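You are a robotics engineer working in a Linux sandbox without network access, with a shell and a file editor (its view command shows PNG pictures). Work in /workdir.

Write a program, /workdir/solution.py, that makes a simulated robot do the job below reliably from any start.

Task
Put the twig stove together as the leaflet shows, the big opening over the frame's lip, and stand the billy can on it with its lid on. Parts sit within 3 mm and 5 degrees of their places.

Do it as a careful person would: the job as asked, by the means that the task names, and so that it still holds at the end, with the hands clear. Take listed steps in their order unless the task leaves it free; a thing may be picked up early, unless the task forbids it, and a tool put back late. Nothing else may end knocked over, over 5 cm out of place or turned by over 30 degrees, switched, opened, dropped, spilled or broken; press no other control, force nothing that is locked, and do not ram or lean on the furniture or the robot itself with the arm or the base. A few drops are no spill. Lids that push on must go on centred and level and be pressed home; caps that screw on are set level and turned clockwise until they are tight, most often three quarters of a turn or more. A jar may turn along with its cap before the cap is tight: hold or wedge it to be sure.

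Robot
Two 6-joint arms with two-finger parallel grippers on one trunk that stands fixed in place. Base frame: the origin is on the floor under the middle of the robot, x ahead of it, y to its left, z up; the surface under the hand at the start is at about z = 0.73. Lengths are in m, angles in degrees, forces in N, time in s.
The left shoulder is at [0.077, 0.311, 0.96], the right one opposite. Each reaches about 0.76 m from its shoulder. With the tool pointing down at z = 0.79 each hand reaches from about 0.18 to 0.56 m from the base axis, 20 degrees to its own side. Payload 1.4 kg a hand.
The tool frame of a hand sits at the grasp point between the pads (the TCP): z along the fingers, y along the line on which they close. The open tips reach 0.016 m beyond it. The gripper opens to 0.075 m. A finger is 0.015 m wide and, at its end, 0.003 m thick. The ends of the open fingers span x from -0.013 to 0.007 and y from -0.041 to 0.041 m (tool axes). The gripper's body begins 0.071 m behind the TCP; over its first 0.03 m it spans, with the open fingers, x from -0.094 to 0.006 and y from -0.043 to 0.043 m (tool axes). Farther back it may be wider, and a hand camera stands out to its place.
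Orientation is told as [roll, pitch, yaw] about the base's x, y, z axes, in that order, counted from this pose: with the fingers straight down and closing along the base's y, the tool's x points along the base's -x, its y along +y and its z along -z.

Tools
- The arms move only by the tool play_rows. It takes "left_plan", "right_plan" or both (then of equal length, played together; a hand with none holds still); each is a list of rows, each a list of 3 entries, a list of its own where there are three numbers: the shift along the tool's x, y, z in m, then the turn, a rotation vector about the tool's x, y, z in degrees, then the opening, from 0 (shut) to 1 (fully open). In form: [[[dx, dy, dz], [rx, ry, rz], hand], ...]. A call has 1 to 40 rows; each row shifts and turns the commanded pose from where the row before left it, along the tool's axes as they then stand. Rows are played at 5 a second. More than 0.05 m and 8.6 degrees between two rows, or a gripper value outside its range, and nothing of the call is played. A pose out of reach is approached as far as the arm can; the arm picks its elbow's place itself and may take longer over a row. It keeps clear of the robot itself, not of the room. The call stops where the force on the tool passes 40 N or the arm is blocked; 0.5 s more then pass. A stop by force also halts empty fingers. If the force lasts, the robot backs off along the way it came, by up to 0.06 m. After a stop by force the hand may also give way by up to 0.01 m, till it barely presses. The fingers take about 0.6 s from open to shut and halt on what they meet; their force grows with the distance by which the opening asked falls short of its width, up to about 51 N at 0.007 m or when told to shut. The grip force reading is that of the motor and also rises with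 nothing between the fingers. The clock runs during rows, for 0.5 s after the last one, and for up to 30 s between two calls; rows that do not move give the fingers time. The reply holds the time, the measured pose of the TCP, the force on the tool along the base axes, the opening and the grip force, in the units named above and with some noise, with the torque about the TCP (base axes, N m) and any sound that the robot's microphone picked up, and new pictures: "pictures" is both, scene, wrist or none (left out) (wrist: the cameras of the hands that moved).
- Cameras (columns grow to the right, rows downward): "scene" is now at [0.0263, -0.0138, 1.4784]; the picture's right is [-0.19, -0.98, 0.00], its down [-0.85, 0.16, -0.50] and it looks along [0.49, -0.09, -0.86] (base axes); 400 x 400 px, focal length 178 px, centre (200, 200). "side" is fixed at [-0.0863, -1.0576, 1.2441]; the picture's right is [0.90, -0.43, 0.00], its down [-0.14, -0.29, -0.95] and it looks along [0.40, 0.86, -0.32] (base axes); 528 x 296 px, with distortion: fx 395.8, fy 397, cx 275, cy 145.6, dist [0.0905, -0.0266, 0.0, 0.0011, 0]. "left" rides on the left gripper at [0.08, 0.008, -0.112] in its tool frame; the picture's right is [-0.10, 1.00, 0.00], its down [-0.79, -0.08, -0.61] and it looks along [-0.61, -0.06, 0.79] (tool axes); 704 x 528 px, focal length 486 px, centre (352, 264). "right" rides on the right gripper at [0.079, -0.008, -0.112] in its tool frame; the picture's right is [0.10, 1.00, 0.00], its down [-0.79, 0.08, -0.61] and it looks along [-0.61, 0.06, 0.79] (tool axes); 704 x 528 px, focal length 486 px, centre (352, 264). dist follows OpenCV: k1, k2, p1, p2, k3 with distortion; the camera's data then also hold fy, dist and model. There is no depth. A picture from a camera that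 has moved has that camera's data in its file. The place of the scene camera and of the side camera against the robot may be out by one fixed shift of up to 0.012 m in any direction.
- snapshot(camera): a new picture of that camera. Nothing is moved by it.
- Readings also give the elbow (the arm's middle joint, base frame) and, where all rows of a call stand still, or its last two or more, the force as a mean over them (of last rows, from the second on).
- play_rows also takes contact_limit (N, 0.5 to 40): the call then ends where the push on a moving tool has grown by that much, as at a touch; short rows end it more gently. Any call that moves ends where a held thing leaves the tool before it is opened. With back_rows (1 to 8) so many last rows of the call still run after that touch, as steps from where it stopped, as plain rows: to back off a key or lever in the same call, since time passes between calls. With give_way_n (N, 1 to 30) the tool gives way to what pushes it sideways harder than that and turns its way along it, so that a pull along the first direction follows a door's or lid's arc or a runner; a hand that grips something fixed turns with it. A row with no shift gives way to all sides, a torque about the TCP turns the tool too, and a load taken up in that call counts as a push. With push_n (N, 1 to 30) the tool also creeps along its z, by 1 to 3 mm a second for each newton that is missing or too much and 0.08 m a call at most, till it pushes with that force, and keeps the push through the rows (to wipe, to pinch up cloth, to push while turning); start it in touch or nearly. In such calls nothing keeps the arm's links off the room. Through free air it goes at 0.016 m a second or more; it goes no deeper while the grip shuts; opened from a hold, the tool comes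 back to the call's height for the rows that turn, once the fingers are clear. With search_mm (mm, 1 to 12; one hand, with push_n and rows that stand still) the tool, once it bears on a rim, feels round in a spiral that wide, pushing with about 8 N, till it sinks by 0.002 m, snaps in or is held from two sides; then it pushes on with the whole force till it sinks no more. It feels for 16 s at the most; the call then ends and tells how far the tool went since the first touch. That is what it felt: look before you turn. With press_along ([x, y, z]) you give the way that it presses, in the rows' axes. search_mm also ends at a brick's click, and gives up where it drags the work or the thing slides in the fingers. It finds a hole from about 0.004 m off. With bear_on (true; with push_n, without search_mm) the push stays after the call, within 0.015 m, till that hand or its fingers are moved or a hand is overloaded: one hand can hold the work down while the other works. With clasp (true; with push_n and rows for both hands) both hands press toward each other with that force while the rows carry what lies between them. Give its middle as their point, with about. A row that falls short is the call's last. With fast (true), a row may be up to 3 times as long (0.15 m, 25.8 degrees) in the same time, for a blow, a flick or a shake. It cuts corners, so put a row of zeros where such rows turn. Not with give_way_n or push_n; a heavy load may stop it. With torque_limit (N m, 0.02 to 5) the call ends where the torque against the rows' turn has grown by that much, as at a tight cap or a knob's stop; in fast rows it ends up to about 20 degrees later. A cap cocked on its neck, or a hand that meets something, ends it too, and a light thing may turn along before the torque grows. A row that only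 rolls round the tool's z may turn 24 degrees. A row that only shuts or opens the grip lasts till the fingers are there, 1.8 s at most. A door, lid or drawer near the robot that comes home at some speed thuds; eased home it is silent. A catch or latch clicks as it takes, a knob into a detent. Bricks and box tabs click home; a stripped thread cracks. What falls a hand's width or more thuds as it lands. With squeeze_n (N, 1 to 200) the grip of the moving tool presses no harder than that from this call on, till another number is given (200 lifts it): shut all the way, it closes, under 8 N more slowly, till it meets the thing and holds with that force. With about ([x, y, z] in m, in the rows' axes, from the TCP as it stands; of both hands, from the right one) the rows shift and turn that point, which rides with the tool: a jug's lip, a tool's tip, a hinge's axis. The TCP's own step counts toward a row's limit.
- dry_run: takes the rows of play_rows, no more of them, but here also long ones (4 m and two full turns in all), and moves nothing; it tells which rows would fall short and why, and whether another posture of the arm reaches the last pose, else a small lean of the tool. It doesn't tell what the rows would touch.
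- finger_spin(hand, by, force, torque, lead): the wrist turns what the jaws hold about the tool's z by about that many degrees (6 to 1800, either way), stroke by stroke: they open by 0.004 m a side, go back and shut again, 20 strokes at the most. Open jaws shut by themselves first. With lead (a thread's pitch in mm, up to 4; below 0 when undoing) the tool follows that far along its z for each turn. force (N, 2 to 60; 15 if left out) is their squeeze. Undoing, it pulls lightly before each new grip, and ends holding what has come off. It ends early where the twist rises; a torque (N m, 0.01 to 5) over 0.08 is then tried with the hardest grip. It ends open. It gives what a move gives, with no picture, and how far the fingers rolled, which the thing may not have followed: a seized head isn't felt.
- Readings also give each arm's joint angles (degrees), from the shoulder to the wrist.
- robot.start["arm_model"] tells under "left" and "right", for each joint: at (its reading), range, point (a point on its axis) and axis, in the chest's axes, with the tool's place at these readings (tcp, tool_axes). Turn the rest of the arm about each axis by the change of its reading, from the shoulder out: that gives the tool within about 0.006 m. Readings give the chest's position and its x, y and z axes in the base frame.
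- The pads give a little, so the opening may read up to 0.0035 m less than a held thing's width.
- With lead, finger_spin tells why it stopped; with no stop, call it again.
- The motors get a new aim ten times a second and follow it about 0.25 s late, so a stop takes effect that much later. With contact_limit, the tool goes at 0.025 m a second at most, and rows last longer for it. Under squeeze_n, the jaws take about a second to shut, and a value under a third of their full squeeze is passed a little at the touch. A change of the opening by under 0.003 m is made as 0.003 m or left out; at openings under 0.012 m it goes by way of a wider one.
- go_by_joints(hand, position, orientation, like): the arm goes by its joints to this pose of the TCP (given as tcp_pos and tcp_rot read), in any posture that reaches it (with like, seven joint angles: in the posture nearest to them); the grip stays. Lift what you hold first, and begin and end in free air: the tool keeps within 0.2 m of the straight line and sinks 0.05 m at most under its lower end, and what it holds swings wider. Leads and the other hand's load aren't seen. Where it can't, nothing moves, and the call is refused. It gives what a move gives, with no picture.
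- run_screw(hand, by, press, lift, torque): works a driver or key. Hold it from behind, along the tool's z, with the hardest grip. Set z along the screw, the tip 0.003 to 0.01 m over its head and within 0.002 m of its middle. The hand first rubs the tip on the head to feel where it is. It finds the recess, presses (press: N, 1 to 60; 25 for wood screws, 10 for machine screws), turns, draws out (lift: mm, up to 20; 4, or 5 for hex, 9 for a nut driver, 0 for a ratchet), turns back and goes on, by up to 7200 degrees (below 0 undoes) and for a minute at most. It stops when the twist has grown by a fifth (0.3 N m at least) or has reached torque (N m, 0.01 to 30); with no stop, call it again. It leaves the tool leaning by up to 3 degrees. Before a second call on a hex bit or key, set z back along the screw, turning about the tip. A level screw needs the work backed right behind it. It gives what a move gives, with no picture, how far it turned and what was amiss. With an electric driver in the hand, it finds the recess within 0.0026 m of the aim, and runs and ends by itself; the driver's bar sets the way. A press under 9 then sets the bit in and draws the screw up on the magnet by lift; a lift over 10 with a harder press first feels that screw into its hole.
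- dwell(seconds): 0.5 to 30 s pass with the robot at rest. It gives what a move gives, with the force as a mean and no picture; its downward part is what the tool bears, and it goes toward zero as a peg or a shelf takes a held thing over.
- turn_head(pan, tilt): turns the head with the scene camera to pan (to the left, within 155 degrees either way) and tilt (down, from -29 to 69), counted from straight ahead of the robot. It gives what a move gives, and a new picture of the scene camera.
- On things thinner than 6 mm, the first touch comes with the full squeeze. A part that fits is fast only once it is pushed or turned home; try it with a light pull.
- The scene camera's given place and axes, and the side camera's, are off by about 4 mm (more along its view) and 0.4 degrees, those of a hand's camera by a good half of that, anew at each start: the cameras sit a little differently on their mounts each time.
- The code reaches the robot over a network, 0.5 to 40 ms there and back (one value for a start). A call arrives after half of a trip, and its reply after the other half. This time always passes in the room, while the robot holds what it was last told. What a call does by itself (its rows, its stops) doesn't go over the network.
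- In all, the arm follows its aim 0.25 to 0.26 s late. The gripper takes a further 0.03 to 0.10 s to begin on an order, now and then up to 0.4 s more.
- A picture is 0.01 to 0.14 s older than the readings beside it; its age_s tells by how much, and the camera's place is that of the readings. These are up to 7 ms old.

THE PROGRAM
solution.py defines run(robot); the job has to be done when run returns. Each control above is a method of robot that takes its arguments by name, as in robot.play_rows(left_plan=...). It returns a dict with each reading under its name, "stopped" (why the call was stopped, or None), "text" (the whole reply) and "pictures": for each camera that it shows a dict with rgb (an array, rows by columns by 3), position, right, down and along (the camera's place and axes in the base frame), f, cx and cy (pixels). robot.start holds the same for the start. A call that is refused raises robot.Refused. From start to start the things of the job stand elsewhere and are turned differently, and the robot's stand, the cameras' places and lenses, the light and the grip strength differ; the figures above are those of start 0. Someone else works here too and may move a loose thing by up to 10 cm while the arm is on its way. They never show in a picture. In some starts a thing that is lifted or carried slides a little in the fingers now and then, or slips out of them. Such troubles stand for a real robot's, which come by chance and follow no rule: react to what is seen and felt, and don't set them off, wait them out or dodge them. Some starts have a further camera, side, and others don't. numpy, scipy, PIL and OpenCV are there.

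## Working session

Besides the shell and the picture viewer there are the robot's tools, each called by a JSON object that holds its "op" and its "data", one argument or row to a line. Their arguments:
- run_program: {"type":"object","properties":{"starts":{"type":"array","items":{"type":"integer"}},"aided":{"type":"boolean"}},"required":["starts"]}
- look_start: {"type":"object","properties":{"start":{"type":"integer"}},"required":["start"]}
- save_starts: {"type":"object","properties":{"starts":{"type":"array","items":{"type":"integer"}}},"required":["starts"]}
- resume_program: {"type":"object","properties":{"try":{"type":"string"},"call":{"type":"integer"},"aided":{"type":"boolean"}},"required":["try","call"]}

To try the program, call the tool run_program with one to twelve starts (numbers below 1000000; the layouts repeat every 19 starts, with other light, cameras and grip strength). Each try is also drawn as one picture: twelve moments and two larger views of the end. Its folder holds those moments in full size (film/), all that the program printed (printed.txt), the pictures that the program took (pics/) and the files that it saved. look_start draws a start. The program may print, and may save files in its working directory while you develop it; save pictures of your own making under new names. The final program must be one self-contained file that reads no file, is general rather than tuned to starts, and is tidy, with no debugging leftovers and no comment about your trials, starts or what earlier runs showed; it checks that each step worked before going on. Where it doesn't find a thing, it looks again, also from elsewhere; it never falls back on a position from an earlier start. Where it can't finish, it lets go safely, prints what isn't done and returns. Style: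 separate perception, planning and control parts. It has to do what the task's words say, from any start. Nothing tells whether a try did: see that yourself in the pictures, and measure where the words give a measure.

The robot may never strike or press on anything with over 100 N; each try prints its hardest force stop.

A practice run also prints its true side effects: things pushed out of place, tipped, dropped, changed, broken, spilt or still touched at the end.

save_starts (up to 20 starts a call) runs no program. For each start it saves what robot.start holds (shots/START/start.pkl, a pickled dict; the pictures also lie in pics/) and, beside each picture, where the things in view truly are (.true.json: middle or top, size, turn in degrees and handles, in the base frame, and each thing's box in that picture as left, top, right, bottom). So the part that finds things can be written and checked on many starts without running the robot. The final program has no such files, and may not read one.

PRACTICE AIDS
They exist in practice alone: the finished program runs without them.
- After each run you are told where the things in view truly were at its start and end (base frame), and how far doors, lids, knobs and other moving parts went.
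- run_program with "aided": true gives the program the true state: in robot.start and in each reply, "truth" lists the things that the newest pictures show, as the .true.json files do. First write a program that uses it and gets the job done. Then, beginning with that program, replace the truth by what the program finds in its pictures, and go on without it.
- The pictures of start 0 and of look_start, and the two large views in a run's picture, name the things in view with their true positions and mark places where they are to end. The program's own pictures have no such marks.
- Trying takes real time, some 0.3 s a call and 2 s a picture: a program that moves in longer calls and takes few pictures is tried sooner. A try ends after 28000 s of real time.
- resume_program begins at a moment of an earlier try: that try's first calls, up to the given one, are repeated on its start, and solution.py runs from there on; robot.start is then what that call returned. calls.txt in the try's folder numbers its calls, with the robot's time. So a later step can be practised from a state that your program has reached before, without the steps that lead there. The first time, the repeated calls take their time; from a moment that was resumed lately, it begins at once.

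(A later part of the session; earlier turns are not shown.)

View /workdir/v/a.png

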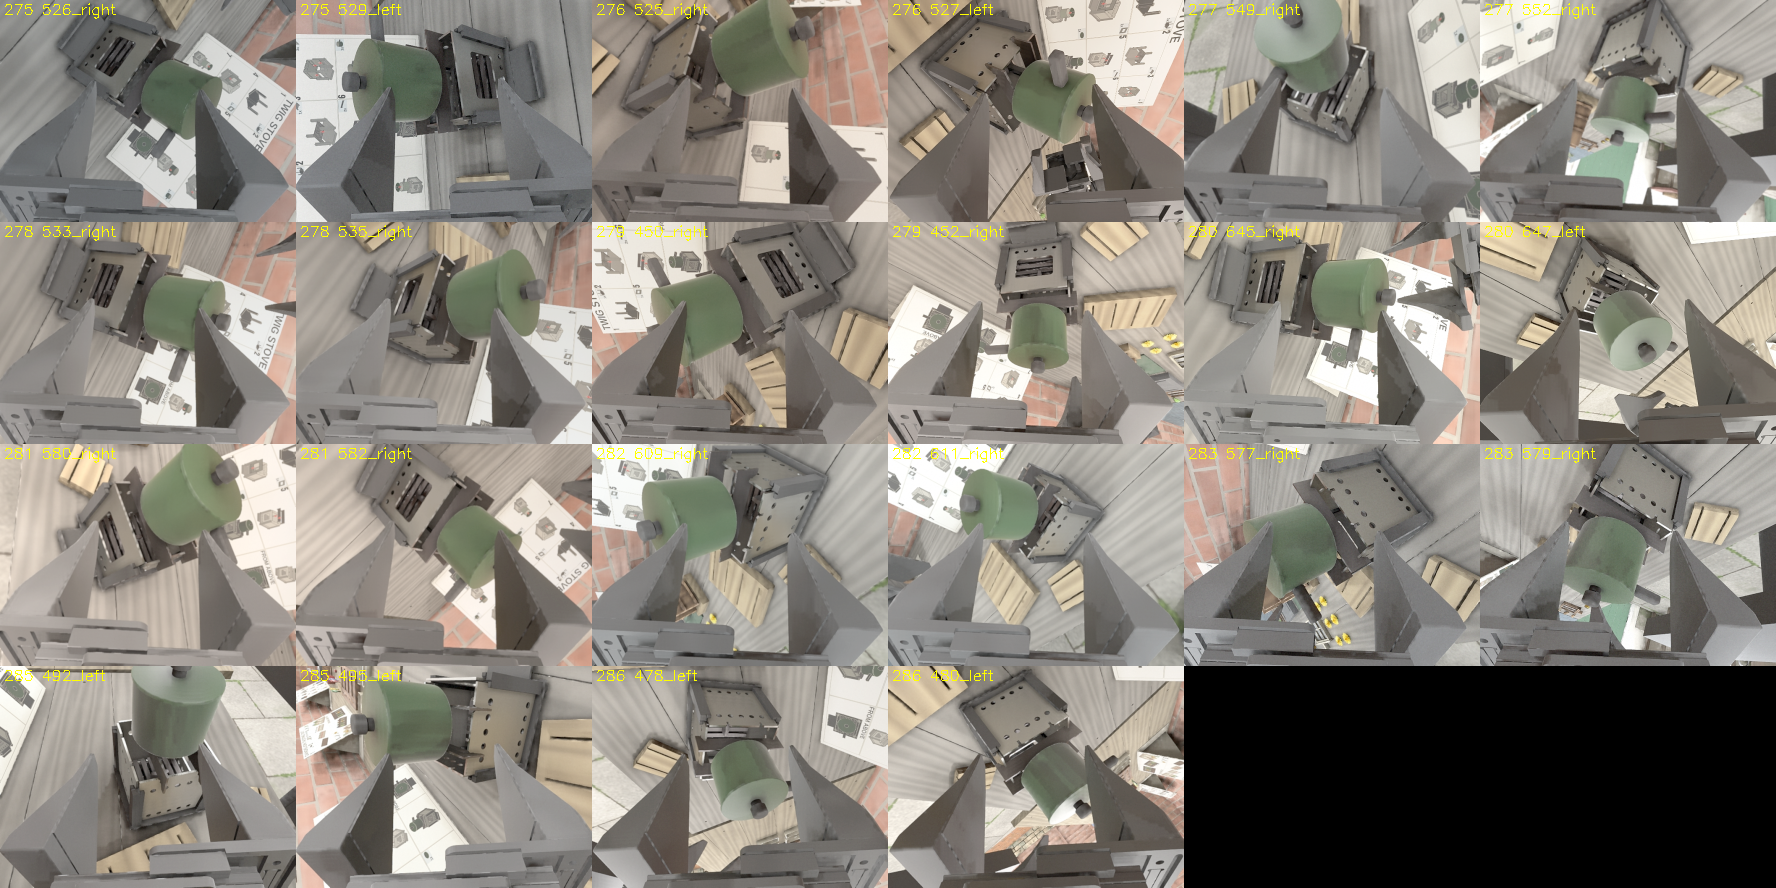

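```bash
cd /workdir; cat src/07x_rescue.py; sed -n 1,110p src/03_shapes.py
```

```text
# ======================================================================================================
# Planning: taking up a fallen sheet in any grip, and passing it from hand to hand
# ======================================================================================================

Rescue = namedtuple('Rescue', 'merit arm options grip held')
Handover = namedtuple('Handover', 'posture grip')

FINGER_TIP = 9 * MM                                  # ahead of the pads' middle
RESCUE_LIFT = 0.1
LEAST_PITCH = 35 * DEG                               # keeps the gripper's body off the bench


def rim_grips(shape, pry=0, depth=16):
    """Grips on a sheet's faces, all round its rim.

    With the tool pried up from the sheet's plane, one finger hooks under the rim and the other bears on top.
    """
    slant, anchors = depth * np.tan(pry * DEG), []
    for angle, share in itertools.product((0, 90, 180, 270), (-0.7, -0.35, 0, 0.35, 0.7)):
        along, _, across = shape.half[::-1 if angle % 180 else 1]
        rim = shape.middle @ turn('y', angle) @ shift(share * along, 0, across)
        anchors.append(rim @ turn('x', pry) @ shift(0, -slant * MM / 2, FINGER_TIP - depth * MM))
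    options = grips(anchors, width=2, opening=abs(slant) + 16, rise=30, tilts=(-45, -22, 0, 22, 45))
    return options._replace(tilts=(options.tilts + abs(pry)) / 2, widths=(THINNEST, (abs(slant) + 7) * MM))


def edge_grips(strips, width):
    """Grips from either face on the two edges of strips of a sheet, which run along x."""
    anchors = [strip @ turn('x', angle) @ shift(z=FINGER_TIP - MM) for strip in strips for angle in (-90, 90)]
    return grips(anchors, width, opening=width + 16, rise=26, tilts=(-12, 0, 12, 24))


RIM_GRIPS = {shape: rim_grips(shape) for shape in (BAR, FEED_PLATE, VENT_PLATE)}
PRYING_GRIPS = [rim_grips(VENT_PLATE, sign * pry, depth)
                for pry, depth in ((25, 16), (40, 14), (55, 11)) for sign in (-1, 1)]
EDGE_GRIPS = {
    BAR: [edge_grips([shift(x * MM, 0, 12 * MM) for x in (-38, -25, 25, 38)], width=24)],
    FEED_PLATE: [edge_grips([shift(z=15 * MM)], width=30),
                 edge_grips([shift(x * MM, 0, 52 * MM) @ turn('y', 90) for x in (-39.75, 39.75)], width=19.5)],
    VENT_PLATE: [],
}
BENCH = block_shape(4000, 4000, BENCH_Z / MM, symmetry=1)


def backed_off(tool, length):
    return tool @ shift(z=-length)


class RescuePlanner:
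    """Finds a way to get hold of a fallen sheet, and to pass it on till a hand holds it as it needs to."""

    def __init__(self, planner, random):
        self.planner, self.world, self.patch, self.random = planner, planner.world, planner.patch, random

    def _grip_merits(self, arm, part, options, scene):
        tools = scene[part] @ options.tools
        ways = np.stack([backed_off(tools, length) for length in (3 * MM, options.rise / 2, options.rise)]
                        + [raised(tools, height) for height in (RESCUE_LIFT / 2, RESCUE_LIFT)], 1)
        low = [thing for thing in scene if thing.shape in (RACK, REST)]
        close = [(BENCH, np.eye(4))] + [(thing.shape, scene[thing]) for thing in low]
        space = Space(self.patch, arm, solids_of(scene, [part] + low), options.opening, close, floor=0)
        merit = np.full(len(tools), -1.0)
        steep = tools[:, 2, 2] < -np.sin(LEAST_PITCH)
        merit[steep] = merits(arm, ways[steep], [0], space).min(1)
        return merit

    def rescue(self, part, scene):
        """The best way to take up a fallen sheet. Chance has a say, so that a grip that fails is not tried for ever."""
        rim, best = RIM_GRIPS[part.shape], Rescue(-1, None, None, None, None)
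        kinds = [(options, options) for options in EDGE_GRIPS[part.shape] + [rim]]
        kinds += [(options, rim) for options in PRYING_GRIPS * (part.shape is not BAR)]
        for arm, (options, held) in itertools.product(self.world.arms, kinds):
            merit = self._grip_merits(arm, part, options, scene)
            merit *= (merit > USABLE) * (1 - options.tilts / 150) * self.random.uniform(0.85, 1, len(merit))
            if merit.max() > best.merit:
                best = Rescue(merit.max(), arm, options, options.tools[merit.argmax()], held.tools[merit.argmax()])
        return best

    def _offers(self, arm, part, scene):
        """Poses in which an arm can offer a sheet so that its weight does not swing it, and postures; nearest first."""
        count = 20000
        middles = np.tile(np.eye(4), (count, 1, 1))
        middles[:, :3, :3] = Rotation.from_quat(self.random.normal(size=(count, 4))).as_matrix()
        middles[:, :3, 3] = self.random.uniform((0.3, -0.08, 0.97), (0.45, 0.08, 1.08), (count, 3))
        tools = middles @ inverse(part.local @ part.shape.middle)
        levers = np.cross(middles[:, :3, 3] - tools[:, :3, 3], tools[:, :3, 1])[:, 2]
        tools = np.vstack([[arm.tool.pose], tools[abs(levers) < 15 * MM]])
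        postures, slack = arm.solve(tools)
        slack = np.minimum(slack, arm.solve(backed_off(tools, 40 * MM))[1] + GOOD)
        kept = np.flatnonzero(slack > PLENTY)[:600]
        space = Space(self.patch, arm, solids_of(scene), arm.opening, load=self.world.load(arm))
        kept = kept[space.clearance(postures[kept]) > 40 * MM]
        kept = kept[np.argsort(np.linalg.norm(postures[kept] - arm.joints, axis=1))]
        return tools[kept] @ part.local, postures[kept]

    def _meetings(self, arm, part, tools, scene):
        """For each grip of the other hand the best posture in which an arm can offer a part, and its merit."""
        (places, postures), taker, found = self._offers(arm, part, scene), self.world.other(arm), []
        for grip in tools:
            way = np.array([grip, backed_off(grip, 40 * MM)])
            k = np.minimum(taker.solve(places[:, None] @ way)[1].min(1), AMPLE).argmax()
            space = Space(self.patch, taker, solids_of(scene), 0.4, other_arm=arm_balls(arm.side, postures[k], 0.4))
            found.append((postures[k], merits(taker, places[k] @ way, [0], space).min()))
        return [np.array(column) for column in zip(*found)]

    def handover(self, arm, part, steps, scene):
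        """The best way to pass a part to the other hand, or None.

        That hand should be able to do one of these steps with it; else it takes it low down, to pass it back.
        """
        taker, standard, rim = self.world.other(arm), GRIPS[part.shape].tools, RIM_GRIPS[part.shape].tools
        postures, merit = self._meetings(arm, part, standard, scene)
        for step in steps:
            moves = [self.planner.move(taker, part, (standard, merit), step, k, scene) for k in range(len(step.seats))]
            move = max(moves, key=lambda move: move.merit)
            if move.merit > USABLE:
                return Handover(postures[(standard == move.grip).all((1, 2)).argmax()], move.grip)
        postures, merit = self._meetings(arm, part, rim, scene)
        away = np.linalg.norm(backed_off(rim, 0.06)[:, :3, 3] - standard[:, :3, 3].mean(0), axis=1)
        k = np.argmax(np.minimum(merit, PLENTY) * away)
        return Handover(postures[k], rim[k]) if merit[k] > USABLE else None

# ======================================================================================================
# The kit: shapes (in mm here, in m once built) and the places that the leaflet shows
# ======================================================================================================

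Mark = namedtuple('Mark', 'shape turns rest')


class Shape:
    """A thing's edges for the cameras, and its bulk for sight lines and clearance."""

    def __init__(self, symmetry=1, sheet=False):
        self.symmetry, self.sheet, self.mark = symmetry, sheet, None
        self.look_alikes = []                            # other poses in which it shows much the same edges
        self.points, self.directions = np.zeros((0, 3)), np.zeros((0, 3))
        self.boxes, self.rounds = np.zeros((0, 3, 2)), []

    def edges(self, corners, closed=False):
        corners = np.array(list(corners) + list(corners[:1]) * closed, float) * MM
        for a, b in zip(corners, corners[1:]):
            length = np.linalg.norm(b - a)
            count = max(1, round(length / (3 * MM)))
            self.points = np.vstack([self.points, a + (b - a) * (np.arange(count)[:, None] + 0.5) / count])
            self.directions = np.vstack([self.directions, np.tile((b - a) / length, (count, 1))])

    def circle(self, centre, radius, axes=(0, 1)):
        angles = np.linspace(0, 2 * np.pi, max(12, round(2 * radius)), endpoint=False)[:, None]
        u, v = np.eye(3)[list(axes)]
        outward, along = np.cos(angles) * u + np.sin(angles) * v, np.cos(angles) * v - np.sin(angles) * u
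        self.points = np.vstack([self.points, (centre + radius * outward) * MM])
        self.directions = np.vstack([self.directions, along])

    def bulk(self, x, y, z):
        self.boxes = np.vstack([self.boxes, np.sort([[x, y, z]]) * MM])

    def box(self, x, y, z):
        self.bulk(x, y, z)
        plan = [(x[0], y[0]), (x[1], y[0]), (x[1], y[1]), (x[0], y[1])]
        for height in z:
            self.edges([(*corner, height) for corner in plan], closed=True)
        for corner in plan:
            self.edges([(*corner, height) for height in z])

    def round_bulk(self, radius, z, hollow=False):
        self.rounds.append((radius * MM, z[0] * MM, z[1] * MM, hollow))

    def cylinder(self, radius, z, hollow=False):
        self.round_bulk(radius, z, hollow)
        for height in z:
            self.circle((0, 0, height), radius)

    def marked_box(self, x, y, z, turns):
        """Adds the one box that tells which of so many turns an otherwise regular thing has."""
        self.mark = Mark(Shape(), turns, copy.copy(self))
        self.mark.shape.box(x, y, z)
        self.box(x, y, z)

    def outline(self, eye):
        """Edge points and their directions, with the flanks of round parts as seen from eye."""
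        points, directions = [self.points], [self.directions]
        for radius, low, high, _ in self.rounds:
            heights = np.arange(low + 3 * MM, high - 2 * MM, 2 * MM)[:, None]
            half = np.arccos(radius / max(np.hypot(*eye[:2]), radius))
            for angle in np.arctan2(eye[1], eye[0]) + np.array([-half, half]):
                points.append(radius * np.array([np.cos(angle), np.sin(angle), 0]) + heights * (0, 0, 1))
                directions.append(0 * heights + (0, 0, 1))
        return np.vstack(points), np.vstack(directions)

    @property
    def middle(self):
        """The pose of a sheet's middle."""
        return shift(*self.boxes[0].mean(1))

    @property
    def half(self):
        """Half a sheet's width, thickness and height."""
        return np.diff(self.boxes[0]).ravel() / 2

    def edge_on(self, eye):
        """Whether eye sees too little of a sheet's face to tell its pose."""
        return self.sheet and abs(eye[1]) < 0.2 * np.linalg.norm(eye - self.points.mean(0))

    def hides(self, eye, points):
        """Which points the shape hides from eye."""
        rays = eye - points
        rays[abs(rays) < 1e-9] = 1e-9
        inside = 0.1 * MM
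        low = (self.boxes[:, :, 0] + inside - points[:, None]) / rays[:, None]
        high = (self.boxes[:, :, 1] - inside - points[:, None]) / rays[:, None]
        enter, leave = np.minimum(low, high).max(2), np.maximum(low, high).min(2)
        hidden = ((enter < leave) & (leave > 0) & (enter < 1)).any(1)
        for radius, bottom, top, hollow in self.rounds:
            square = (rays[:, :2] ** 2).sum(1)
            middle = -(rays[:, :2] * points[:, :2]).sum(1) / square
            reach = middle ** 2 - ((points[:, :2] ** 2).sum(1) - (radius - inside) ** 2) / square
            walls = middle + np.sqrt(np.maximum(reach, 0)) * [[-1], [1]]
            ends = np.sort(([[bottom + inside], [top - inside]] - points[:, 2]) / rays[:, 2], 0)
            if hollow:
                met = ((walls > np.maximum(ends[0], 0)) & (walls < np.minimum(ends[1], 1))).any(0)
            else:
                met = np.maximum(np.maximum(walls[0], ends[0]), 0) < np.minimum(np.minimum(walls[1], ends[1]), 1)
            hidden |= met & (reach > 0)
        return hidden

    def distance(self, points):
        """Distance of points from the bulk, below 0 inside it."""
        beyond = [np.maximum(box[:, 0] - points, points - box[:, 1]) for box in self.boxes]
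        for radius, bottom, top, hollow in self.rounds:
            outside = np.hypot(points[..., 0], points[..., 1]) - radius
            beyond.append(np.stack([np.maximum(outside, -outside - 3 * MM) if hollow else outside,
```

```bash
cd /workdir; sed -n 1,420p src/09_job.py
```

```text
# ======================================================================================================
# The job: the kit, and keeping track of it
# ======================================================================================================

# How deep a part slides in, how far the arm may lag in seating it, how near the middle it has to be set,
# how high it is let go (it settles by itself; a hand would push it aside), and its play once it is there.
BETWEEN_POSTS = Fitting(88 * MM, 8 * MM, 1.2 * MM, 1.7 * MM, spread((2, 2, 0.6), (0.7, 0.7, 2)))
IN_SLOTS = Fitting(88 * MM, 16 * MM, 4 * MM, 1.7 * MM, spread((1, 0.4, 0.8), (0.4, 0.6, 0.4)))
IN_NOTCHES = Fitting(14 * MM, 5 * MM, 1.7 * MM, 1.7 * MM, spread((2, 0.6, 0.7), (8, 0.6, 0.6)))
ON_BARS = Fitting(1.5 * MM, 2 * MM, 1.2 * MM, 2.1 * MM, spread((8, 8, 0.6), (1, 1, 10)))
IN_RIM = Fitting(7 * MM, 3 * MM, 2.5 * MM, 1.7 * MM, spread((1, 1, 0.8), (1.2, 1.2, 10)))
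IN_RACK = Fitting(16 * MM, 8 * MM, 4 * MM, 1.7 * MM, spread((3, 0.6, 0.8), (2, 1, 1)))
IN_REST = IN_RACK._replace(depth=8 * MM)


class Kit:
    """The things of the job and the leaflet's steps."""

    def __init__(self):
        self.frame = frame = Thing('frame', FRAME, Blob(IRON, 0.012, 0.062))
        self.lid = lid = Thing('lid', LID, Blob(GREEN, 0.008, 0.045))
        self.can = can = Thing('billy can', CAN, Blob(GREEN, 0.012, 0.042))
        self.rack = rack = Thing('plate holder', RACK, Blob(TAN, 0.04, 0.08))
        self.rest = rest = Thing('bar rest', REST, Blob(TAN, 0.016, 0.04))
        self.grate = grate = Thing('grate', GRATE, Blob(RUST, 0.017, 0.05))
        sheet = Blob(TAN, 0.002, 0.05)
        feed = Thing('feed plate', FEED_PLATE, sheet, rack, RACK_SLOTS[0])
        vents = [Thing('vent plate', VENT_PLATE, sheet, rack, slot) for slot in RACK_SLOTS[1:]]
        self.bars = bars = [Thing('pot bar', BAR, Blob(IRON, 0.002, 0.03), rest, slot) for slot in REST_SLOTS]
        self.things = [frame, lid, can, rack, rest, grate, feed, *vents, *bars]
        self.steps = [
            Step([grate], frame, [GRATE_SEAT], BETWEEN_POSTS),
            Step(vents, frame, VENT_SEATS, IN_SLOTS),
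            Step([feed], frame, [FEED_SEAT], IN_SLOTS),
            Step(bars, frame, BAR_SEATS, IN_NOTCHES),
            Step([can], frame, [CAN_SEAT], ON_BARS),
            Step([lid], can, [LID_SEAT], IN_RIM),
        ]

    def rank(self, part):
        return next(k for k, step in enumerate(self.steps) if part in step.parts)

    def step_of(self, part):
        return self.steps[self.rank(part)]

    def stacked(self):
        """Those of the bars, the can and the lid that lie on their bases, from the lowest up."""
        return [part for part in (*self.bars, self.can, self.lid) if part.parent is self.step_of(part).base]


class Scout:
    """Finds the things and looks at them."""

    def __init__(self, robot, world, pilot, random):
        self.robot, self.world, self.pilot, self.random = robot, world, pilot, random
        self.missed = []                                 # things that may not be where they were

    def sighting(self, arm):
        return Sighting(self.world, arm, self.pilot.drives[arm].picture())

    def _would_show(self, arm, focus):
        camera = arm.camera.pose
        shown = [len(self.world.shown(arm, camera, [thing]).points) for thing in focus if not thing.edge_on(camera)]
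        return max(shown, default=0) > 3 * FEWEST_POINTS

    def expect(self, arms, focus):
        """Looks with these hands, and fails if one of the things in focus is not about where it should be."""
        evidence = Counter()
        for arm in [arm for arm in arms if self._would_show(arm, focus)] or arms:
            evidence.update(self.sighting(arm).check(focus))
        gone = [thing for thing in evidence if evidence[thing] < 0]
        self.missed = [thing for thing in dict.fromkeys(self.missed + gone) if evidence[thing] <= 0]
        for thing in focus:
            if thing in gone or thing.root in gone:
                raise Failure(f'the {thing.name} is not where it was')

    def watch(self, helper, part, base, way_down=()):
        """Takes the free hand to where it sees a part and its base well, clear of the other arm's way."""
        planner = ViewPlanner(self.world, self.pilot.space(helper, 1.0, way_down), self.random)
        for view in planner.fitting(part, base)[:8]:
            if self.pilot.try_route(helper, view.joints, 1.0):
                return

    def view_whole(self, thing, eyes):
        """A sighting by the free hand that can best see a thing, from somewhere other than eyes."""
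        views = [view for arm in self.world.arms if not self.world.held(arm)
                 for view in ViewPlanner(self.world, self.pilot.space(arm, 1.0), self.random).whole(thing, eyes)[:3]]
        for view in sorted(views, key=lambda view: -view.worth):
            if self.pilot.try_route(view.arm, view.joints, 1.0):
                eyes.append(view.arm.camera.pose[:3, 3])
                return self.sighting(view.arm)
        raise Failure(f'no hand can look at the {thing.name}')

    def _overview(self):
        for arm in self.world.arms:
            self.pilot.park(arm)
        return self.robot.turn_head(pan=0, tilt=58)['pictures']['scene']

    def _guess(self, thing, picture, taken):
        tints = [member.blob.tint for member in self.world.family(thing)]
        self.world.lose(thing, on_bench(*likely_place(picture, thing.blob, tints, taken), 0))

    def _read_mark(self, sighting, thing):
        """Whether a picture shows a thing's lip or handle where it is expected. If elsewhere, it is taken as seen."""
        angle = sighting.mark_turn(thing)
        if angle is not None and abs(angle) > 3:
            self.world.put(thing, thing.parent, thing.local @ turn('z', angle), spread((2, 2, 0.5), (0.15, 0.15, 2)))
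            sighting.follow(self.world.family(thing))
        return angle is not None and abs(angle) < 6

    def check_turn(self, thing, eyes):
        """Looks at a thing from new sides till one bears out which way it is turned; tells if one does."""
        for _ in range(6):
            sighting = self.view_whole(thing, eyes)
            if sighting.follow(self.world.family(thing)) < 0:
                break
            if self._read_mark(sighting, thing):
                return True
        return False

    def _confirm(self, thing):
        """Whether the hand cameras find a lost thing near its guessed place, and which way it is turned.

        Unless it shows plainly and cannot be mistaken, two views have to agree.
        """
        eyes, places = [], []
        while thing.lost and len(places) < 4 and len(eyes) < len(places) + 2:
            sighting = self.view_whole(thing, eyes)
            share = sighting.search(thing)
            if share and thing.shape.mark:
                self._read_mark(sighting, thing)
                thing.lost = not self.check_turn(thing, eyes)
                break
            if share:
                agreed = any(gap(nearest_turn(thing, place), thing.pose) < 22 * MM for place in places)
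                places.append(thing.pose)
                if agreed or share > SEEN_PLAINLY and not thing.shape.look_alikes:
                    thing.lost = False
                    sighting.check(self.world.family(thing))
        return not thing.lost

    def find(self, thing, picture=None):
        """Finds a thing on the bench: the head camera tells where to look, the hand cameras make sure."""
        failed = []
        for _ in range(6):
            picture = picture or self._overview()
            others = [(other.pose[:2, 3], 1.5 * other.blob.radius) for other in self.world.things
                      if other.on_bench and not other.lost and other not in self.missed]
            self._guess(thing, picture, others + failed)
            place = thing.pose[:2, 3]
            if self._confirm(thing):
                thing.home = thing.pose if thing.home is None else thing.home
                return
            failed, picture = failed + [(place, 50 * MM)] if len(failed) < 3 else [], None
        raise Failure(f'the {thing.name} is nowhere to be seen')

    def is_at(self, thing, parent, local):
        """Whether good views show a thing about there, alone or with what it carries.

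        From one side a lying sheet may look like a standing one, so for a sheet two views have to agree.
        """
        eyes, shown = [], []
        if parent is not thing.parent or local is not thing.local:
            self.world.put(thing, parent, local, spread(1, 1))
        thing.lost = False
        self.world.loosen(thing, thing.slip)
        while len(shown) < 1 + thing.shape.sheet:
            evidence = self.view_whole(thing, eyes).check([thing]).get(thing, 0)
            shown += [thing.local] * bool(evidence > 2)
            if evidence < -2 or len(eyes) > len(shown) + 2:
                return False
        if thing.shape is CAN:
            self.check_turn(thing, eyes)
        return gap(shown[0], shown[-1]) < 4 * MM

    def measure(self, part, base, seat, play):
        """Estimates afresh how a part lies in its seat, and tells whether it shows there.

        One view may mistake a sheet's faces for each other. So unless two show it snug, the median of three counts.
        """
        def askew(error):
            return np.linalg.norm(error[:3]) > 2.5 * MM or np.linalg.norm(error[3:]) > SQUARE

        seat, eyes, errors = inverse(base.pose) @ nearest_turn(part, base.pose @ seat), [], []
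        while len(eyes) < 5 and len(errors) < 2 + any(map(askew, errors)):
            self.world.put(part, base, seat, play)
            if self.view_whole(part, eyes).check([base, part]).get(part, 0) > 10:
                errors.append(motion_between(seat, part.local))
        self.world.put(part, base, seat @ twist(np.median(errors or [np.zeros(6)], 0)), NUDGED)
        return bool(errors)

    def _free_slots(self, part):
        slots = REST_SLOTS if part.shape is BAR else RACK_SLOTS
        return [(part.holder, slot) for slot in slots
                if all(gap(nearest_turn(other, part.holder.pose @ slot), other.pose) > 15 * MM
                       for other in self.world.family(part.holder)[1:])]

    def find_fallen(self, part, places):
        """Finds a plate or a bar at one of places or fallen near where it was last, from more and more views."""
        spot, eyes, search = part.pose[:2, 3], [], FallenSheet(self.world, part, self.random)
        area, places = Thing(part.name, FALL_AREA, None), places + self._free_slots(part)
        area.local = on_bench(*spot, 0)
        for views, needed in ((4, 55), (2, 45), (2, 22)):
            for _ in range(views):
                sighting = self.view_whole(area, eyes)
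                sighting.check([])
                search.add(sighting)
            merit, parent, local = search.likeliest(spot, places)
            places.append((parent, local))
            if merit > needed:
                self.world.put(part, parent, local, spread(2, 2))
                part.lost = False
                return
        raise Failure(f'the {part.name} is nowhere to be seen')

    def find_in_hand(self, part):
        """Finds how a part sits in the fingers, where it may have slid or swung round. Two views have to agree."""
        eyes, shown, part.lost = [], 0, True
        self.world.loosen(part, part.slip)
        for view in range(8):
            sighting = self.view_whole(part, eyes) if view else self.sighting(part.parent.parent)
            sighting.check([])
            as_expected = sighting.search_hand(part)
            shown = shown if as_expected is None else shown * as_expected + 1
            if shown == 2:
                part.lost = False
                return
        raise Failure(f'the {part.name} does not show in the hand')

    def relocate(self, thing, places=()):
        """Looks for a missed thing in its hand, or at these places, which are (parent, pose), and then on the bench."""
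        last_seen = thing.pose
        if thing.in_hand:
            self.find_in_hand(thing)
        elif not any(self.is_at(thing, parent, local) for parent, local in places):
            self.world.lose(thing, last_seen)
            if thing.shape.sheet:
                self.find_fallen(thing, places)
            else:
                self.find(thing)
        self.missed = [other for other in self.missed if other is not thing]

    def survey(self):
        """Finds the whole kit and marks off its patch of the bench."""
        if self.pilot.patch is None:
            for arm in self.world.arms:
                self.pilot.drives[arm].travel([PARKED[arm.side]])
        picture, taken = self._overview(), []
        loose = [thing for thing in self.world.things if thing.on_bench]
        for thing in loose:
            self._guess(thing, picture, taken)
            taken.append((thing.pose[:2, 3], 1.5 * thing.blob.radius))
        circle = np.column_stack([np.cos(np.arange(16) * np.pi / 8), np.sin(np.arange(16) * np.pi / 8)])
        self.pilot.patch = Patch([place + 0.8 * radius * circle for place, radius in taken])
        for thing in loose:
            self.find(thing, picture)
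        outlines = []
        for thing, (place, _) in zip(loose, taken):
            back = place - thing.pose[:2, 3]
            moved_left = 45 * MM < np.linalg.norm(back) < 130 * MM and back[1] < 0 < place[1]
            outline = np.vstack([apply(member.pose, member.shape.skeleton) for member in self.world.family(thing)])
            outlines.append(outline + (0, back[1] * moved_left, 0))
        bare_to = free_to_the_left(picture, np.vstack(outlines))
        self.pilot.patch = Patch([outline[:, :2] for outline in outlines], bare_to)


# ======================================================================================================
# The job: handling the parts
# ======================================================================================================

SQUARE = 1.8 * DEG
LIGHT_PUSH = 5.5 * MM                                    # lag of the arm at the mouth of a seat
HANDLE_PLAY = 5 * MM
PUT_DOWN = spread((4, 4, 0.5), (0.15, 0.15, 4))


def splayed(seat, degrees):
    """A plate's seat, tipped so that the foot stands out."""
    outward = np.append(seat[:2, 3], 0) / np.linalg.norm(seat[:2, 3])
    tipping = Rotation.from_rotvec(degrees * DEG * np.cross(outward, (0, 0, 1))).as_matrix()
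    return pose(tipping @ seat[:3, :3], seat[:3, 3] + degrees * 2 * MM * outward)


class Fitter:
    """Takes up parts and seats them, looking before and after each move."""

    def __init__(self, world, pilot, scout):
        self.world, self.pilot, self.scout, self.drives = world, pilot, scout, pilot.drives

    def approach(self, arm, part, start, opening):
        """Takes the tool to a pose (the part's axes) just short of a part, correcting it by what its camera sees."""
        self.pilot.hover(arm, raised(part.pose @ start, -30 * MM), 30 * MM, opening)
        for _ in range(4):
            self.scout.expect([arm], [part])
            off = miss(arm.tool.pose, part.pose @ start)
            self.drives[arm].settle(part.pose @ start, arm.tool, 1.5 * MM)
            if off < 4 * MM:
                break

    def grasp(self, arm, part, grip):
        """Shuts the fingers on a part from above. If that fails in any way, the part has to be looked for."""
        drive, options = self.drives[arm], GRIPS[part.shape]
        try:
            self.approach(arm, part, inverse(part.pose) @ raised(part.pose @ grip, options.rise), options.opening)
            if not (drive.arrive(part.pose @ grip) and drive.shut(options.widths)):
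                self.let_go(arm, part)
                raise Failure(f'the fingers did not get round the {part.name}')
        except Failure:
            self.scout.missed.append(part)
            raise

    def let_go(self, arm, part):
        """Eases off, opens the fingers and lifts them clear."""
        drive, options = self.drives[arm], GRIPS[part.shape]
        drive.relax()
        drive.set_fingers(options.opening)
        drive.retreat(options.rise)

    def pick(self, arm, part, grip):
        """Takes up a part and makes sure that it came along."""
        lift, below = lift_out(part, self.world.scene()), part.root
        self.grasp(arm, part, grip)
        self.world.pinch(arm, part, grip)
        if below is not part:
            self.world.loosen(below, on_bench_spread(1, 0.7))
        self.drives[arm].rise(lift)
        self.scout.expect([arm], [part])

    def height_seen(self, part, base, seat):
        """Looks at a part and its base, and tells how high it is over its seat."""
        self.world.loosen(part, spread(0.2, 0.2))
        self.world.loosen(base.root, on_bench_spread(0.2, 0.15))
        self.scout.expect(self.world.arms, [base, part])
        return seat_error(part, base, seat)[2]

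    def align(self, arm, part, base, seat, mouth):
        """Brings a held part down to just over the mouth of its seat, as the hand cameras see it."""
        drive = self.drives[arm]
        for _ in range(4):
            drive.settle(raised(base.pose @ seat, mouth + 10 * MM), part, 1.5 * MM, tries=3)
            height = self.height_seen(part, base, seat)
            if miss(part.pose, raised(base.pose @ seat, height)) < 2.5 * MM:
                break
        drive.settle(raised(base.pose @ seat, mouth + 4 * MM), part, 0.7 * MM)

    def enter(self, arm, part, step, seat):
        """Leads a held part through the mouth of its seat. If it keeps meeting the rim, it is tried a little aside."""
        low = max(step.fitting.depth - 8 * MM, step.fitting.hang + 2.3 * MM)
        for aside in (0, 0, 2 * MM, -2 * MM):
            aim = seat @ shift(y=aside)
            self.align(arm, part, step.base, aim, step.fitting.depth)
            if self.drives[arm].sink(step.base.pose @ aim, part, low, 5 * MM, LIGHT_PUSH) < low + 2 * MM:
                return
        raise Failure(f'the {part.name} does not go in')

    def seat(self, arm, part, step, seat):
        """Takes a part that has entered its seat down to just short of its end, in the seat's middle.

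        A plate that comes to stand on the grate's edge is eased up, and goes down again with its foot turned out.
        """
        drive, base, fitting = self.drives[arm], step.base, step.fitting
        low, aim = fitting.hang + 1.7 * MM, seat
        slides_home = max(low + 1.7 * MM, fitting.depth / 9)
        for tries in range(1, 6):
            if drive.sink(base.pose @ aim, part, fitting.hang + MM, 20 * MM, fitting.push) < low:
                drive.settle(raised(base.pose @ seat, fitting.hang), part, 0.6 * fitting.leeway)
            height = self.height_seen(part, base, seat)
            error = seat_error(part, base, seat)
            centred = np.hypot(*error[:2]) < fitting.leeway and abs(error[5]) < SQUARE
            if centred and height < (low if tries < 3 else slides_home):
                return
            if fitting is IN_SLOTS and height > slides_home:
                aim = splayed(seat, 1 + tries % 2)
                drive.glide(raised(base.pose @ aim, height + 6 * MM), part, touching=True)
        if height > slides_home:
            raise Failure(f'the {part.name} does not go down')

    def place(self, arm, part, step, seat):
        """Puts a held part in its seat and lets go."""
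        base = step.base
        way_down = self.pilot.hover(arm, base.pose @ seat @ inverse(part.local), step.fitting.depth + HOVER, 0.0)
        self.scout.watch(self.world.other(arm), part, base, way_down)
        self.height_seen(part, base, seat)
        self.enter(arm, part, step, seat)
        self.seat(arm, part, step, seat)
        self.world.attach(part, base, spread((1.2, 1.2, 2), 1.2))
        self.let_go(arm, part)
        self.world.bed(part, base, seat, step.fitting.play)
        self.scout.expect(self.world.arms, [base, part])

    def release(self, arm, place=None):
        """Lowers what a hand holds, where it is or over a place on the bench, till it rests; then lets go."""
        part = self.world.held(arm)
        try:
            self.drives[arm].sink(upright(part.pose) if place is None else place, part, -6 * MM, 8 * MM, 8 * MM)
        finally:
            self.world.put(part, None, upright(part.pose), PUT_DOWN)
            self.scout.missed.append(part)
            self.let_go(arm, part)

    def set_down(self, arm, part, place):
        """Stands a held part on the bench."""
        self.pilot.hover(arm, place @ inverse(part.local), HOVER, 0.0)
        self.release(arm, place)

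    def slide(self, stroke):
        """Slides a thing to another place on the bench. A part that serves as its handle has play to take up."""
        arm, thing = stroke.arm, stroke.thing
        travel = (stroke.goal @ inverse(thing.pose) @ stroke.handle.pose - stroke.handle.pose)[:2, 3]
        beyond = HANDLE_PLAY * (stroke.handle is not thing) * travel / (np.linalg.norm(travel) + MM)
        way = line(thing.pose, stroke.goal, 4) @ inverse(thing.pose) @ stroke.handle.pose @ stroke.grip
        self.pilot.make_way(arm, arm.solve(way)[0])
        self.grasp(arm, stroke.handle, stroke.grip)
        self.world.attach(thing, arm.tool, spread(1.5, 2))
        try:
            self.drives[arm].drag(shift(*beyond) @ stroke.goal, thing)
        finally:
            self.world.put(thing, None, upright(thing.pose), PUT_DOWN)
```

```bash
cd /workdir; sed -n 420,760p src/09_job.py; sed -n 110,210p src/03_shapes.py
```

```text
            self.world.put(thing, None, upright(thing.pose), PUT_DOWN)
            self.scout.missed.append(thing)
            self.let_go(arm, stroke.handle)

    def take_up(self, part, rescue):
        """Takes up a fallen sheet. To pinch its edges, the fingertips go down till they meet what it lies on."""
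        arm, options, drive = rescue.arm, rescue.options, self.drives[rescue.arm]
        self.approach(arm, part, backed_off(rescue.grip, options.rise), options.opening)
        self.scout.missed.append(part)
        by_edges = abs(rescue.held[1, 1]) < 0.7
        there = drive.arrive(part.pose @ backed_off(rescue.grip, 5 * MM * by_edges))
        if there and by_edges:
            drive.sink(part.pose @ rescue.grip, arm.tool, -5 * MM, 4 * MM, 7 * MM)
        if not (there and drive.shut(options.widths)):
            drive.back_out(options.opening)
            raise Failure(f'the fingers did not get round the {part.name}')
        self.world.put(part, arm.tool, inverse(rescue.held), spread(2, 2))
        part.grip = rescue.held
        drive.rise(RESCUE_LIFT)

    def hand_over(self, arm, part, handover):
        """Offers a held sheet in mid air, and has the other hand look at it and take it."""
        taker, options = self.world.other(arm), GRIPS[part.shape]
        self.pilot.travel(arm, handover.posture, 0.0)
        self.scout.relocate(part)
        start, drive = backed_off(part.pose @ handover.grip, 40 * MM), self.drives[taker]
        joints, slack = taker.solve(start)
        if slack < 0 or not self.pilot.try_route(taker, joints, 0.4):
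            raise Failure(f'the {taker.side} hand cannot get to the {part.name}')
        drive.settle(start, taker.tool, 1.5 * MM)
        if not (drive.arrive(part.pose @ handover.grip) and drive.shut(options.widths)):
            drive.back_out(0.4)
            raise Failure(f'the {taker.side} hand did not get hold of the {part.name}')
        self.world.pinch(taker, part, handover.grip)
        self.scout.missed.append(part)
        self.drives[arm].back_out(self.drives[arm].width / FULL_OPENING + 0.3)


# ======================================================================================================
# The job: the leaflet's steps in order
# ======================================================================================================

PLACE_TOLERANCE, TURN_TOLERANCE = 3 * MM, 4.5 * DEG
NUDGED = spread(1, 0.5)
ASTRAY = spread((1, 2.5, 0.8), (1.2, 0.6, 3))            # of a plate whose edge may have gone down beside a post
PATIENCE = 48                                            # rounds that seat nothing more


def attempt(action, *arguments):
    try:
        action(*arguments)
    except Failure as failure:
        print(f'Setback: {failure}.')


class Builder:
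    """Decides what the job needs next, and has it done."""

    def __init__(self, robot):
        self.kit, random = Kit(), np.random.default_rng(0)
        arms = [Arm(side, reading(robot.start, side), robot.start['pictures'][side]) for side in (LEFT, RIGHT)]
        self.world = World(arms, self.kit.things)
        self.pilot = Pilot(robot, self.world, random)
        self.scout = Scout(robot, self.world, self.pilot, random)
        self.fitter = Fitter(self.world, self.pilot, self.scout)
        self.seats, self.rejections = {}, Counter()
        self.planner, self.inspected = None, False

    def open_steps(self):
        """What is left of each step."""
        steps = [step._replace(parts=[part for part in step.parts if part not in self.seats],
                               seats=[seat for seat in step.seats
                                      if not any(seat is self.seats.get(part) for part in step.parts)])
                 for step in self.kit.steps]
        return [step for step in steps if step.parts]

    def seat_of(self, part):
        """The seat that a part sits in, if any.

        To allow for the cameras' errors it asks for more than the task does, until a part has failed three times.
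        """
        step, lenient = self.kit.step_of(part), self.rejections[part] >= 3
        wanted = step.fitting.leeway + (1.1 if part in self.seats else 0.6) * MM
        for seat in step.seats * (part.parent is step.base):
            error = seat_error(part, step.base, seat)
            offset, angle = np.linalg.norm(error.reshape(2, 3), axis=1)
            snug = offset < wanted and angle < 2 * SQUARE
            if offset < PLACE_TOLERANCE and angle < TURN_TOLERANCE and (snug or lenient):
                return seat
        return None

    def judge(self, part):
        """Notes whether a part is seated, and tells so."""
        self.seats[part] = self.seat_of(part)
        if self.seats[part] is None:
            del self.seats[part]
            self.rejections[part] += 1
        return part in self.seats

    def examine(self, part):
        """Judges a part that has been set on its base; before it fails, it is looked at from other sides."""
        eyes = []
        while len(eyes) < 2 and self.seat_of(part) is None:
            self.world.loosen(part, NUDGED)
            self.scout.view_whole(part, eyes).check([part.parent, part])
        return self.judge(part)

    def check_plate(self, plate):
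        """Whether fresh views of its face show a plate in both its slots. The hand that set it saw only its edge."""
        self.scout.missed.append(plate)
        if not self.scout.measure(plate, self.kit.frame, self.seats[plate], ASTRAY):
            return False
        self.scout.missed.remove(plate)
        return self.judge(plate)

    def check_bars(self):
        """Whether the bars, which easily tip in their notches, still sit well. The can may hide them."""
        kit = self.kit
        for bar in [bar for bar in kit.bars if bar in self.seats]:
            shows = self.scout.measure(bar, kit.frame, self.seats[bar], IN_NOTCHES.play)
            if not shows and kit.can not in kit.stacked():
                self.scout.missed.append(bar)
            self.judge(bar)
        return all(bar in self.seats and bar not in self.scout.missed for bar in kit.bars)

    def likely_places(self, thing):
        """Where to look first for a missed thing, as (parent, pose): where it was, and a seat or slot near there."""
        places = [(step.base, seat) for step in self.kit.steps if thing in step.parts for seat in step.seats]
        places += [(thing.holder, thing.home)] * bool(thing.holder)
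        near = [(parent, local) for parent, local in places
                if np.linalg.norm((parent.pose @ local - thing.pose)[:2, 3]) < 25 * MM]
        return near if thing.lost else [(thing.parent, thing.local), *near]

    def recover(self):
        """Finds again what has slipped out of a hand or has been missed."""
        for drive in self.pilot.drives.values():
            part = drive.dropped
            if part:
                self.world.lose(part, part.pose)
                self.scout.missed.insert(0, part)
                self.fitter.let_go(drive.arm, part)
        while self.scout.missed:
            thing = min(self.scout.missed, key=lambda thing: thing.root is not thing)
            self.scout.relocate(thing, self.likely_places(thing))
            if thing in self.seats or any(thing in step.parts and thing.parent is step.base for step in self.kit.steps):
                self.judge(thing)

    def needed_stroke(self, steps):
        """The shift of a thing on the bench that the arms need to reach what is left, if they need one.

        While the frame is without plates it is easily moved, so then its site has to suit all steps well.
        """
        planner, kit, scene = self.planner, self.kit, self.world.scene()
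        early = len(self.world.family(kit.frame)) <= 2 and not any(part.in_hand for part in steps[0].parts)
        if planner.rehearse(steps if early else steps[:1], scene) >= (GOOD if early else USABLE):
            return None

        def ease(imagined):
            return min((planner.ease(plate, imagined, 9) for plate in self.world.family(kit.rack)[1:]), default=AMPLE)

        stroke = planner.better_place(kit.rack, ease, scene) if ease(scene) < GOOD else None
        if stroke:
            return stroke
        movable = [thing for thing in (kit.rest, kit.lid, kit.can, kit.grate) if thing.on_bench]
        for ahead in (steps, steps[:1]):
            now = planner.rehearse(ahead, scene)
            if now >= GOOD:
                return None
            merit, stroke = SitePlanner(planner, kit.frame, ahead, scene).plan(scene, movable)
            if max(merit, now) > USABLE:
                return stroke if merit > now + STROKE_COST else None
        return None

    def pass_on(self, arm, steps):
        """Gives a held sheet to the other hand, if possible in a grip that suits one of these steps."""
        part = self.world.held(arm)
        handover = RescuePlanner(self.planner, self.pilot.random).handover(arm, part, steps, self.world.scene())
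        if handover is None:
            self.scout.missed.append(part)
            raise Failure(f'the {part.name} cannot be passed to the other hand')
        self.fitter.hand_over(arm, part, handover)

    def put_back(self, arm, instead=()):
        """Returns what a hand holds to its holder, or to the bench.

        If its grip does not allow that, the other hand takes it; for one of the steps in instead, if it can.
        """
        part, scene = self.world.held(arm), self.world.scene()
        if part.holder:
            step = Step([part], part.holder, [part.home], IN_RACK if part.holder is self.kit.rack else IN_REST)
            move = self.planner.moves(step, scene)[0]
            if move.merit > 0:
                return self.fitter.place(arm, part, step, move.seat)
            return self.pass_on(arm, [*instead, step])
        merit, place = self.planner.free_place(arm, part, inverse(part.local), scene)
        if merit < 0:
            raise Failure(f'there is no room to put the {part.name} down')
        return self.fitter.set_down(arm, part, place)

    def take_off(self, part):
        """Takes a part off what it is on, in a grip that need not suit its seat."""
        scene, picks = self.world.scene(), []
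        for arm in self.world.arms:
            tools, merit = self.planner.picks(arm, part, scene)
            for k in np.argsort(-merit)[:3]:
                putting = AMPLE if part.holder else self.planner.free_place(arm, part, tools[k], scene)[0]
                picks.append((min(merit[k], putting), arm, tools[k]))
        merit, arm, grip = max(picks, key=lambda pick: pick[0], default=(-1, None, None))
        if merit < 0:
            raise Failure(f'no arm can take the {part.name} off')
        self.seats.pop(part, None)
        self.fitter.pick(arm, part, grip)

    def fetch(self, move):
        """Takes up a part. Before the can goes on the bars, and once it is off them, they are checked."""
        can = self.kit.can
        from_bars = move.part is can and can in self.kit.stacked()
        if move.part is not can or from_bars or self.check_bars():
            self.fitter.pick(move.arm, move.part, move.grip)
        if from_bars:
            self.check_bars()

    def next_move(self, step, scene):
        """Of a step's moves the one to make first: a part in hand, one that sits badly, then the farthest seat."""
        def urgency(move):
            far = (step.base.pose @ move.seat)[:2, 3].sum()
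            return move.part not in scene, move.merit > 0, move.part.parent is step.base, far

        return max(self.planner.moves(step, scene), key=urgency)

    def bring(self, step, scene):
        """Brings one of a step's parts a stage nearer to its seat: within reach, into a hand, or in."""
        move = self.next_move(step, scene)
        part = move.part
        stroke = self.planner.nearer_place(move, step, scene) if move.merit < GOOD and part.on_bench else None
        if stroke:
            self.fitter.slide(stroke)
        elif move.merit >= 0 and not part.in_hand:
            self.fetch(move)
        elif move.merit >= 0:
            self.inspected = False
            self.fitter.place(move.arm, part, step, move.seat)
            if not self.examine(part) or step.fitting is IN_SLOTS and not self.check_plate(part):
                raise Failure(f'the {part.name} is not seated')
        elif part.in_hand:
            self.put_back(next(arm for arm in self.world.arms if self.world.held(arm)))
        elif part.holder and self.planner.needs_both_hands(part, step, scene):
            self.take_off(part)
        else:
            self.scout.missed += [step.base.root, part.root, part]
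            raise Failure(f'no arm can take the {part.name} to its place')

    def shift_on_bench(self, stroke, step):
        """Makes a stroke once both hands are empty: a hand that made way would take its load to the bench's edge."""
        for arm in self.world.arms:
            if self.world.held(arm):
                return self.put_back(arm, [step])
        return self.fitter.slide(stroke)

    def work_on(self, steps):
        """Does the next thing that the first of the open steps needs, beginning with what stands in its way."""
        step, scene = steps[0], self.world.scene()
        for arm in self.world.arms:
            if self.world.held(arm) not in [None, *step.parts]:
                return self.put_back(arm)
        for part in reversed(self.kit.stacked()):
            if self.kit.rank(part) > self.kit.rank(step.parts[0]):
                return self.take_off(part)
        for arm in self.world.arms:
            part = self.world.held(arm)
            if part and part.shape.sheet and self.planner.moves(step._replace(parts=[part]), scene)[0].merit < 0:
                change_grip = self.pass_on if self.planner.needs_both_hands(part, step, scene) else self.put_back
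                return change_grip(arm, [step])
        for part in step.parts:
            if part.fallen and not any(other.in_hand for other in step.parts):
                rescue = RescuePlanner(self.planner, self.pilot.random).rescue(part, scene)
                if rescue.merit > 0:
                    return self.fitter.take_up(part, rescue)
        step = step._replace(parts=[part for part in step.parts if not part.fallen])
        if not step.parts:
            self.scout.missed += steps[0].parts
            raise Failure('no hand can take up what has fallen')
        stroke = self.needed_stroke([step, *steps[1:]])
        return self.shift_on_bench(stroke, step) if stroke else self.bring(step, scene)

    def inspect(self):
        """Looks over the bars and what stands on them, with the hands off."""
        kit, parts = self.kit, [part for part in (self.kit.can, self.kit.lid) if part in self.seats]
        for arm in self.world.arms:
            self.scout.watch(arm, kit.can, kit.frame)
        for part in parts:
            self.world.loosen(part, NUDGED)
        for _ in range(2):
            self.scout.expect(self.world.arms, [kit.frame, *parts])
        if kit.lid not in parts:
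            self.scout.check_turn(kit.can, [])
        for part in parts:
            self.examine(part)
        self.check_bars()
        self.inspected = True

    def advance(self):
        """Does the next thing that the job needs."""
        if self.planner is None:
            self.scout.survey()
            self.planner = BenchPlanner(self.world, self.pilot.patch)
        self.recover()
        if self.kit.can in self.seats and not self.inspected and not any(thing.in_hand for thing in self.kit.things):
            self.inspect()
        elif self.open_steps():
            self.work_on(self.open_steps())

    def build(self):
        """Works till the stove has passed its inspection, or till many rounds have seated nothing more."""
        most_seated, idle_rounds = 0, 0
        while (self.open_steps() or not self.inspected) and idle_rounds < PATIENCE:
            attempt(self.advance)
            idle_rounds = 0 if len(self.seats) > most_seated else idle_rounds + 1
            most_seated = max(most_seated, len(self.seats))

    def leave(self):
        """Empties the hands, takes them clear and tells what is not done."""
        for way, arm in itertools.product([self.put_back] * 3 + [self.fitter.release], self.world.arms):
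            if self.world.held(arm):
                attempt(way, arm)
        for arm in self.world.arms:
            attempt(self.pilot.park, arm)
        missing = [part.name for step in self.open_steps() for part in step.parts]
        if missing:
            print('Not done; not in place:', ', '.join(missing) + '.')
        else:
            print('The stove is built.' if self.inspected else 'The stove is built, but its last check is not done.')


def run(robot):
    builder = Builder(robot)
    builder.build()
    builder.leave()
            beyond.append(np.stack([np.maximum(outside, -outside - 3 * MM) if hollow else outside,
                                    np.maximum(bottom - points[..., 2], points[..., 2] - top)], -1))
        return np.min([np.linalg.norm(np.maximum(b, 0), axis=-1) + np.minimum(b.max(-1), 0) for b in beyond], 0)

    def skeleton(self):
        """Edge points that lie about 16 mm apart."""
        cells = np.round(self.points / (16 * MM))
        outer_first = np.argsort(-np.linalg.norm(self.points - self.points.mean(0), axis=1))
        return self.points[outer_first[np.unique(cells[outer_first], axis=0, return_index=True)[1]]]


def frame_shape():
    shape = Shape()
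    shape.box((-62, 62), (-62, 62), (8, 12))
    for a, b in itertools.product((-1, 1), repeat=2):
        shape.bulk((45 * a, 59 * a), (45 * b, 59 * b), (12, 99))
        for x, y in ((59, 59), (59, 45), (45, 59), (45, 45), (45, 50.6), (45, 53.4), (50.6, 45), (53.4, 45)):
            shape.edges([(a * x, b * y, 14), (a * x, b * y, 96)])
        for z in (12, 100):
            shape.edges([(45 * a, 59 * b, z), (59 * a, 59 * b, z), (59 * a, 45 * b, z)])
    shape.marked_box((-39, 39), (-98, -95), (8, 19.5), turns=4)
    shape.bulk((-39, 39), (-98, -62), (8, 10))
    for x, z in itertools.product((-39, 39), (8, 10)):
        shape.edges([(x, -95, z), (x, -62, z)])
    return shape


def grate_shape():
    shape = Shape(symmetry=2)
    for y in range(-39, 40, 13):
        shape.box((-49, 49), (y - 4, y + 4), (15, 17.5))
    for x in (-41.5, 41.5):
        shape.box((x - 1.5, x + 1.5), (-49, 49), (0, 15))
    shape.box((-3.1, 3.1), (-13, 13), (17.5, 37.6))
    return shape


def plate_shape(feed):
    shape = Shape(symmetry=2, sheet=True)
    notch = ((-4, 100), (-1.7, 97.5), (-1.7, 92), (1.7, 92), (1.7, 97.5), (4, 100))
    top = [] if feed else [(middle + x, z) for middle in (-24, 24) for x, z in notch]
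    for y in (-1, 1):
        shape.edges([(x, y, z) for x, z in [(-49.5, 0), (-49.5, 100), *top, (49.5, 100), (49.5, 0)]], closed=True)
        for x, z in itertools.product(range(-32, 33, 16), (11,) if feed else (11, 78)):
            shape.circle((x, y, z), 3.7, axes=(0, 2))
        for a, b in [((-25, 30), (25, 30)), ((-25, 74), (25, 74)), ((-30, 35), (-30, 69)), ((30, 35), (30, 69))] * feed:
            shape.edges([(a[0], y, a[1]), (b[0], y, b[1])])
    shape.bulk((-49.5, 49.5), (-1, 1), (0, 100))
    return shape


def bar_shape():
    shape = Shape(symmetry=2, sheet=True)
    half = [(55, 0), (58, -6), (64, -6), (64, 24)]
    for y in (-1, 1):
        shape.edges([(x, y, z) for x, z in half + [(-x, z) for x, z in half[::-1]]], closed=True)
    shape.bulk((-64, 64), (-1, 1), (0, 24))
    return shape


def can_shape():
    shape = Shape()
    shape.cylinder(44, (2, 68), hollow=True)
    shape.round_bulk(43.5, (1, 3))
    for z in (3, 68):
        shape.circle((0, 0, z), 41.1)
    shape.marked_box((44, 84.8), (-6.5, 6.5), (46.5, 55.8), turns=24)
    return shape


def lid_shape():
    shape = Shape(symmetry=0)
    for radius, heights in ((40.2, (0.4, 7)), (44.75, (7.1, 9.8)), (6.8, (10, 18)), (9.7, (18, 29.6))):
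        shape.cylinder(radius, heights)
    return shape


def block_shape(width, depth, height, symmetry):
    shape = Shape(symmetry)
    shape.box((-width / 2, width / 2), (-depth / 2, depth / 2), (0, height))
    return shape


FRAME, GRATE, BAR, CAN, LID = frame_shape(), grate_shape(), bar_shape(), can_shape(), lid_shape()
FEED_PLATE, VENT_PLATE = plate_shape(feed=True), plate_shape(feed=False)
RACK, REST = block_shape(124.8, 189.4, 22, symmetry=1), block_shape(80, 70, 15.6, symmetry=2)

RACK_SLOTS = [shift(0, y * MM, 6 * MM) @ turn('x', 2.4) for y in (-75, -25, 25, 75)]
RACK.look_alikes = [shift(0, y * MM) @ turn('z', angle) for y in (0, -50, 50) for angle in (0, 180)][1:]
REST_SLOTS = [shift(0, y * MM, 7.6 * MM) for y in (-21, 21)]

GRATE_SEAT = shift(z=12 * MM)
FEED_SEAT, *VENT_SEATS = (turn('z', angle) @ shift(0, -52 * MM, 12 * MM) for angle in (0, 90, 180, 270))
BAR_SEATS = [shift(0, y * MM, 104 * MM) for y in (-24, 24)]
CAN_SEAT = shift(z=128 * MM)
LID_SEAT = shift(z=61 * MM)
```

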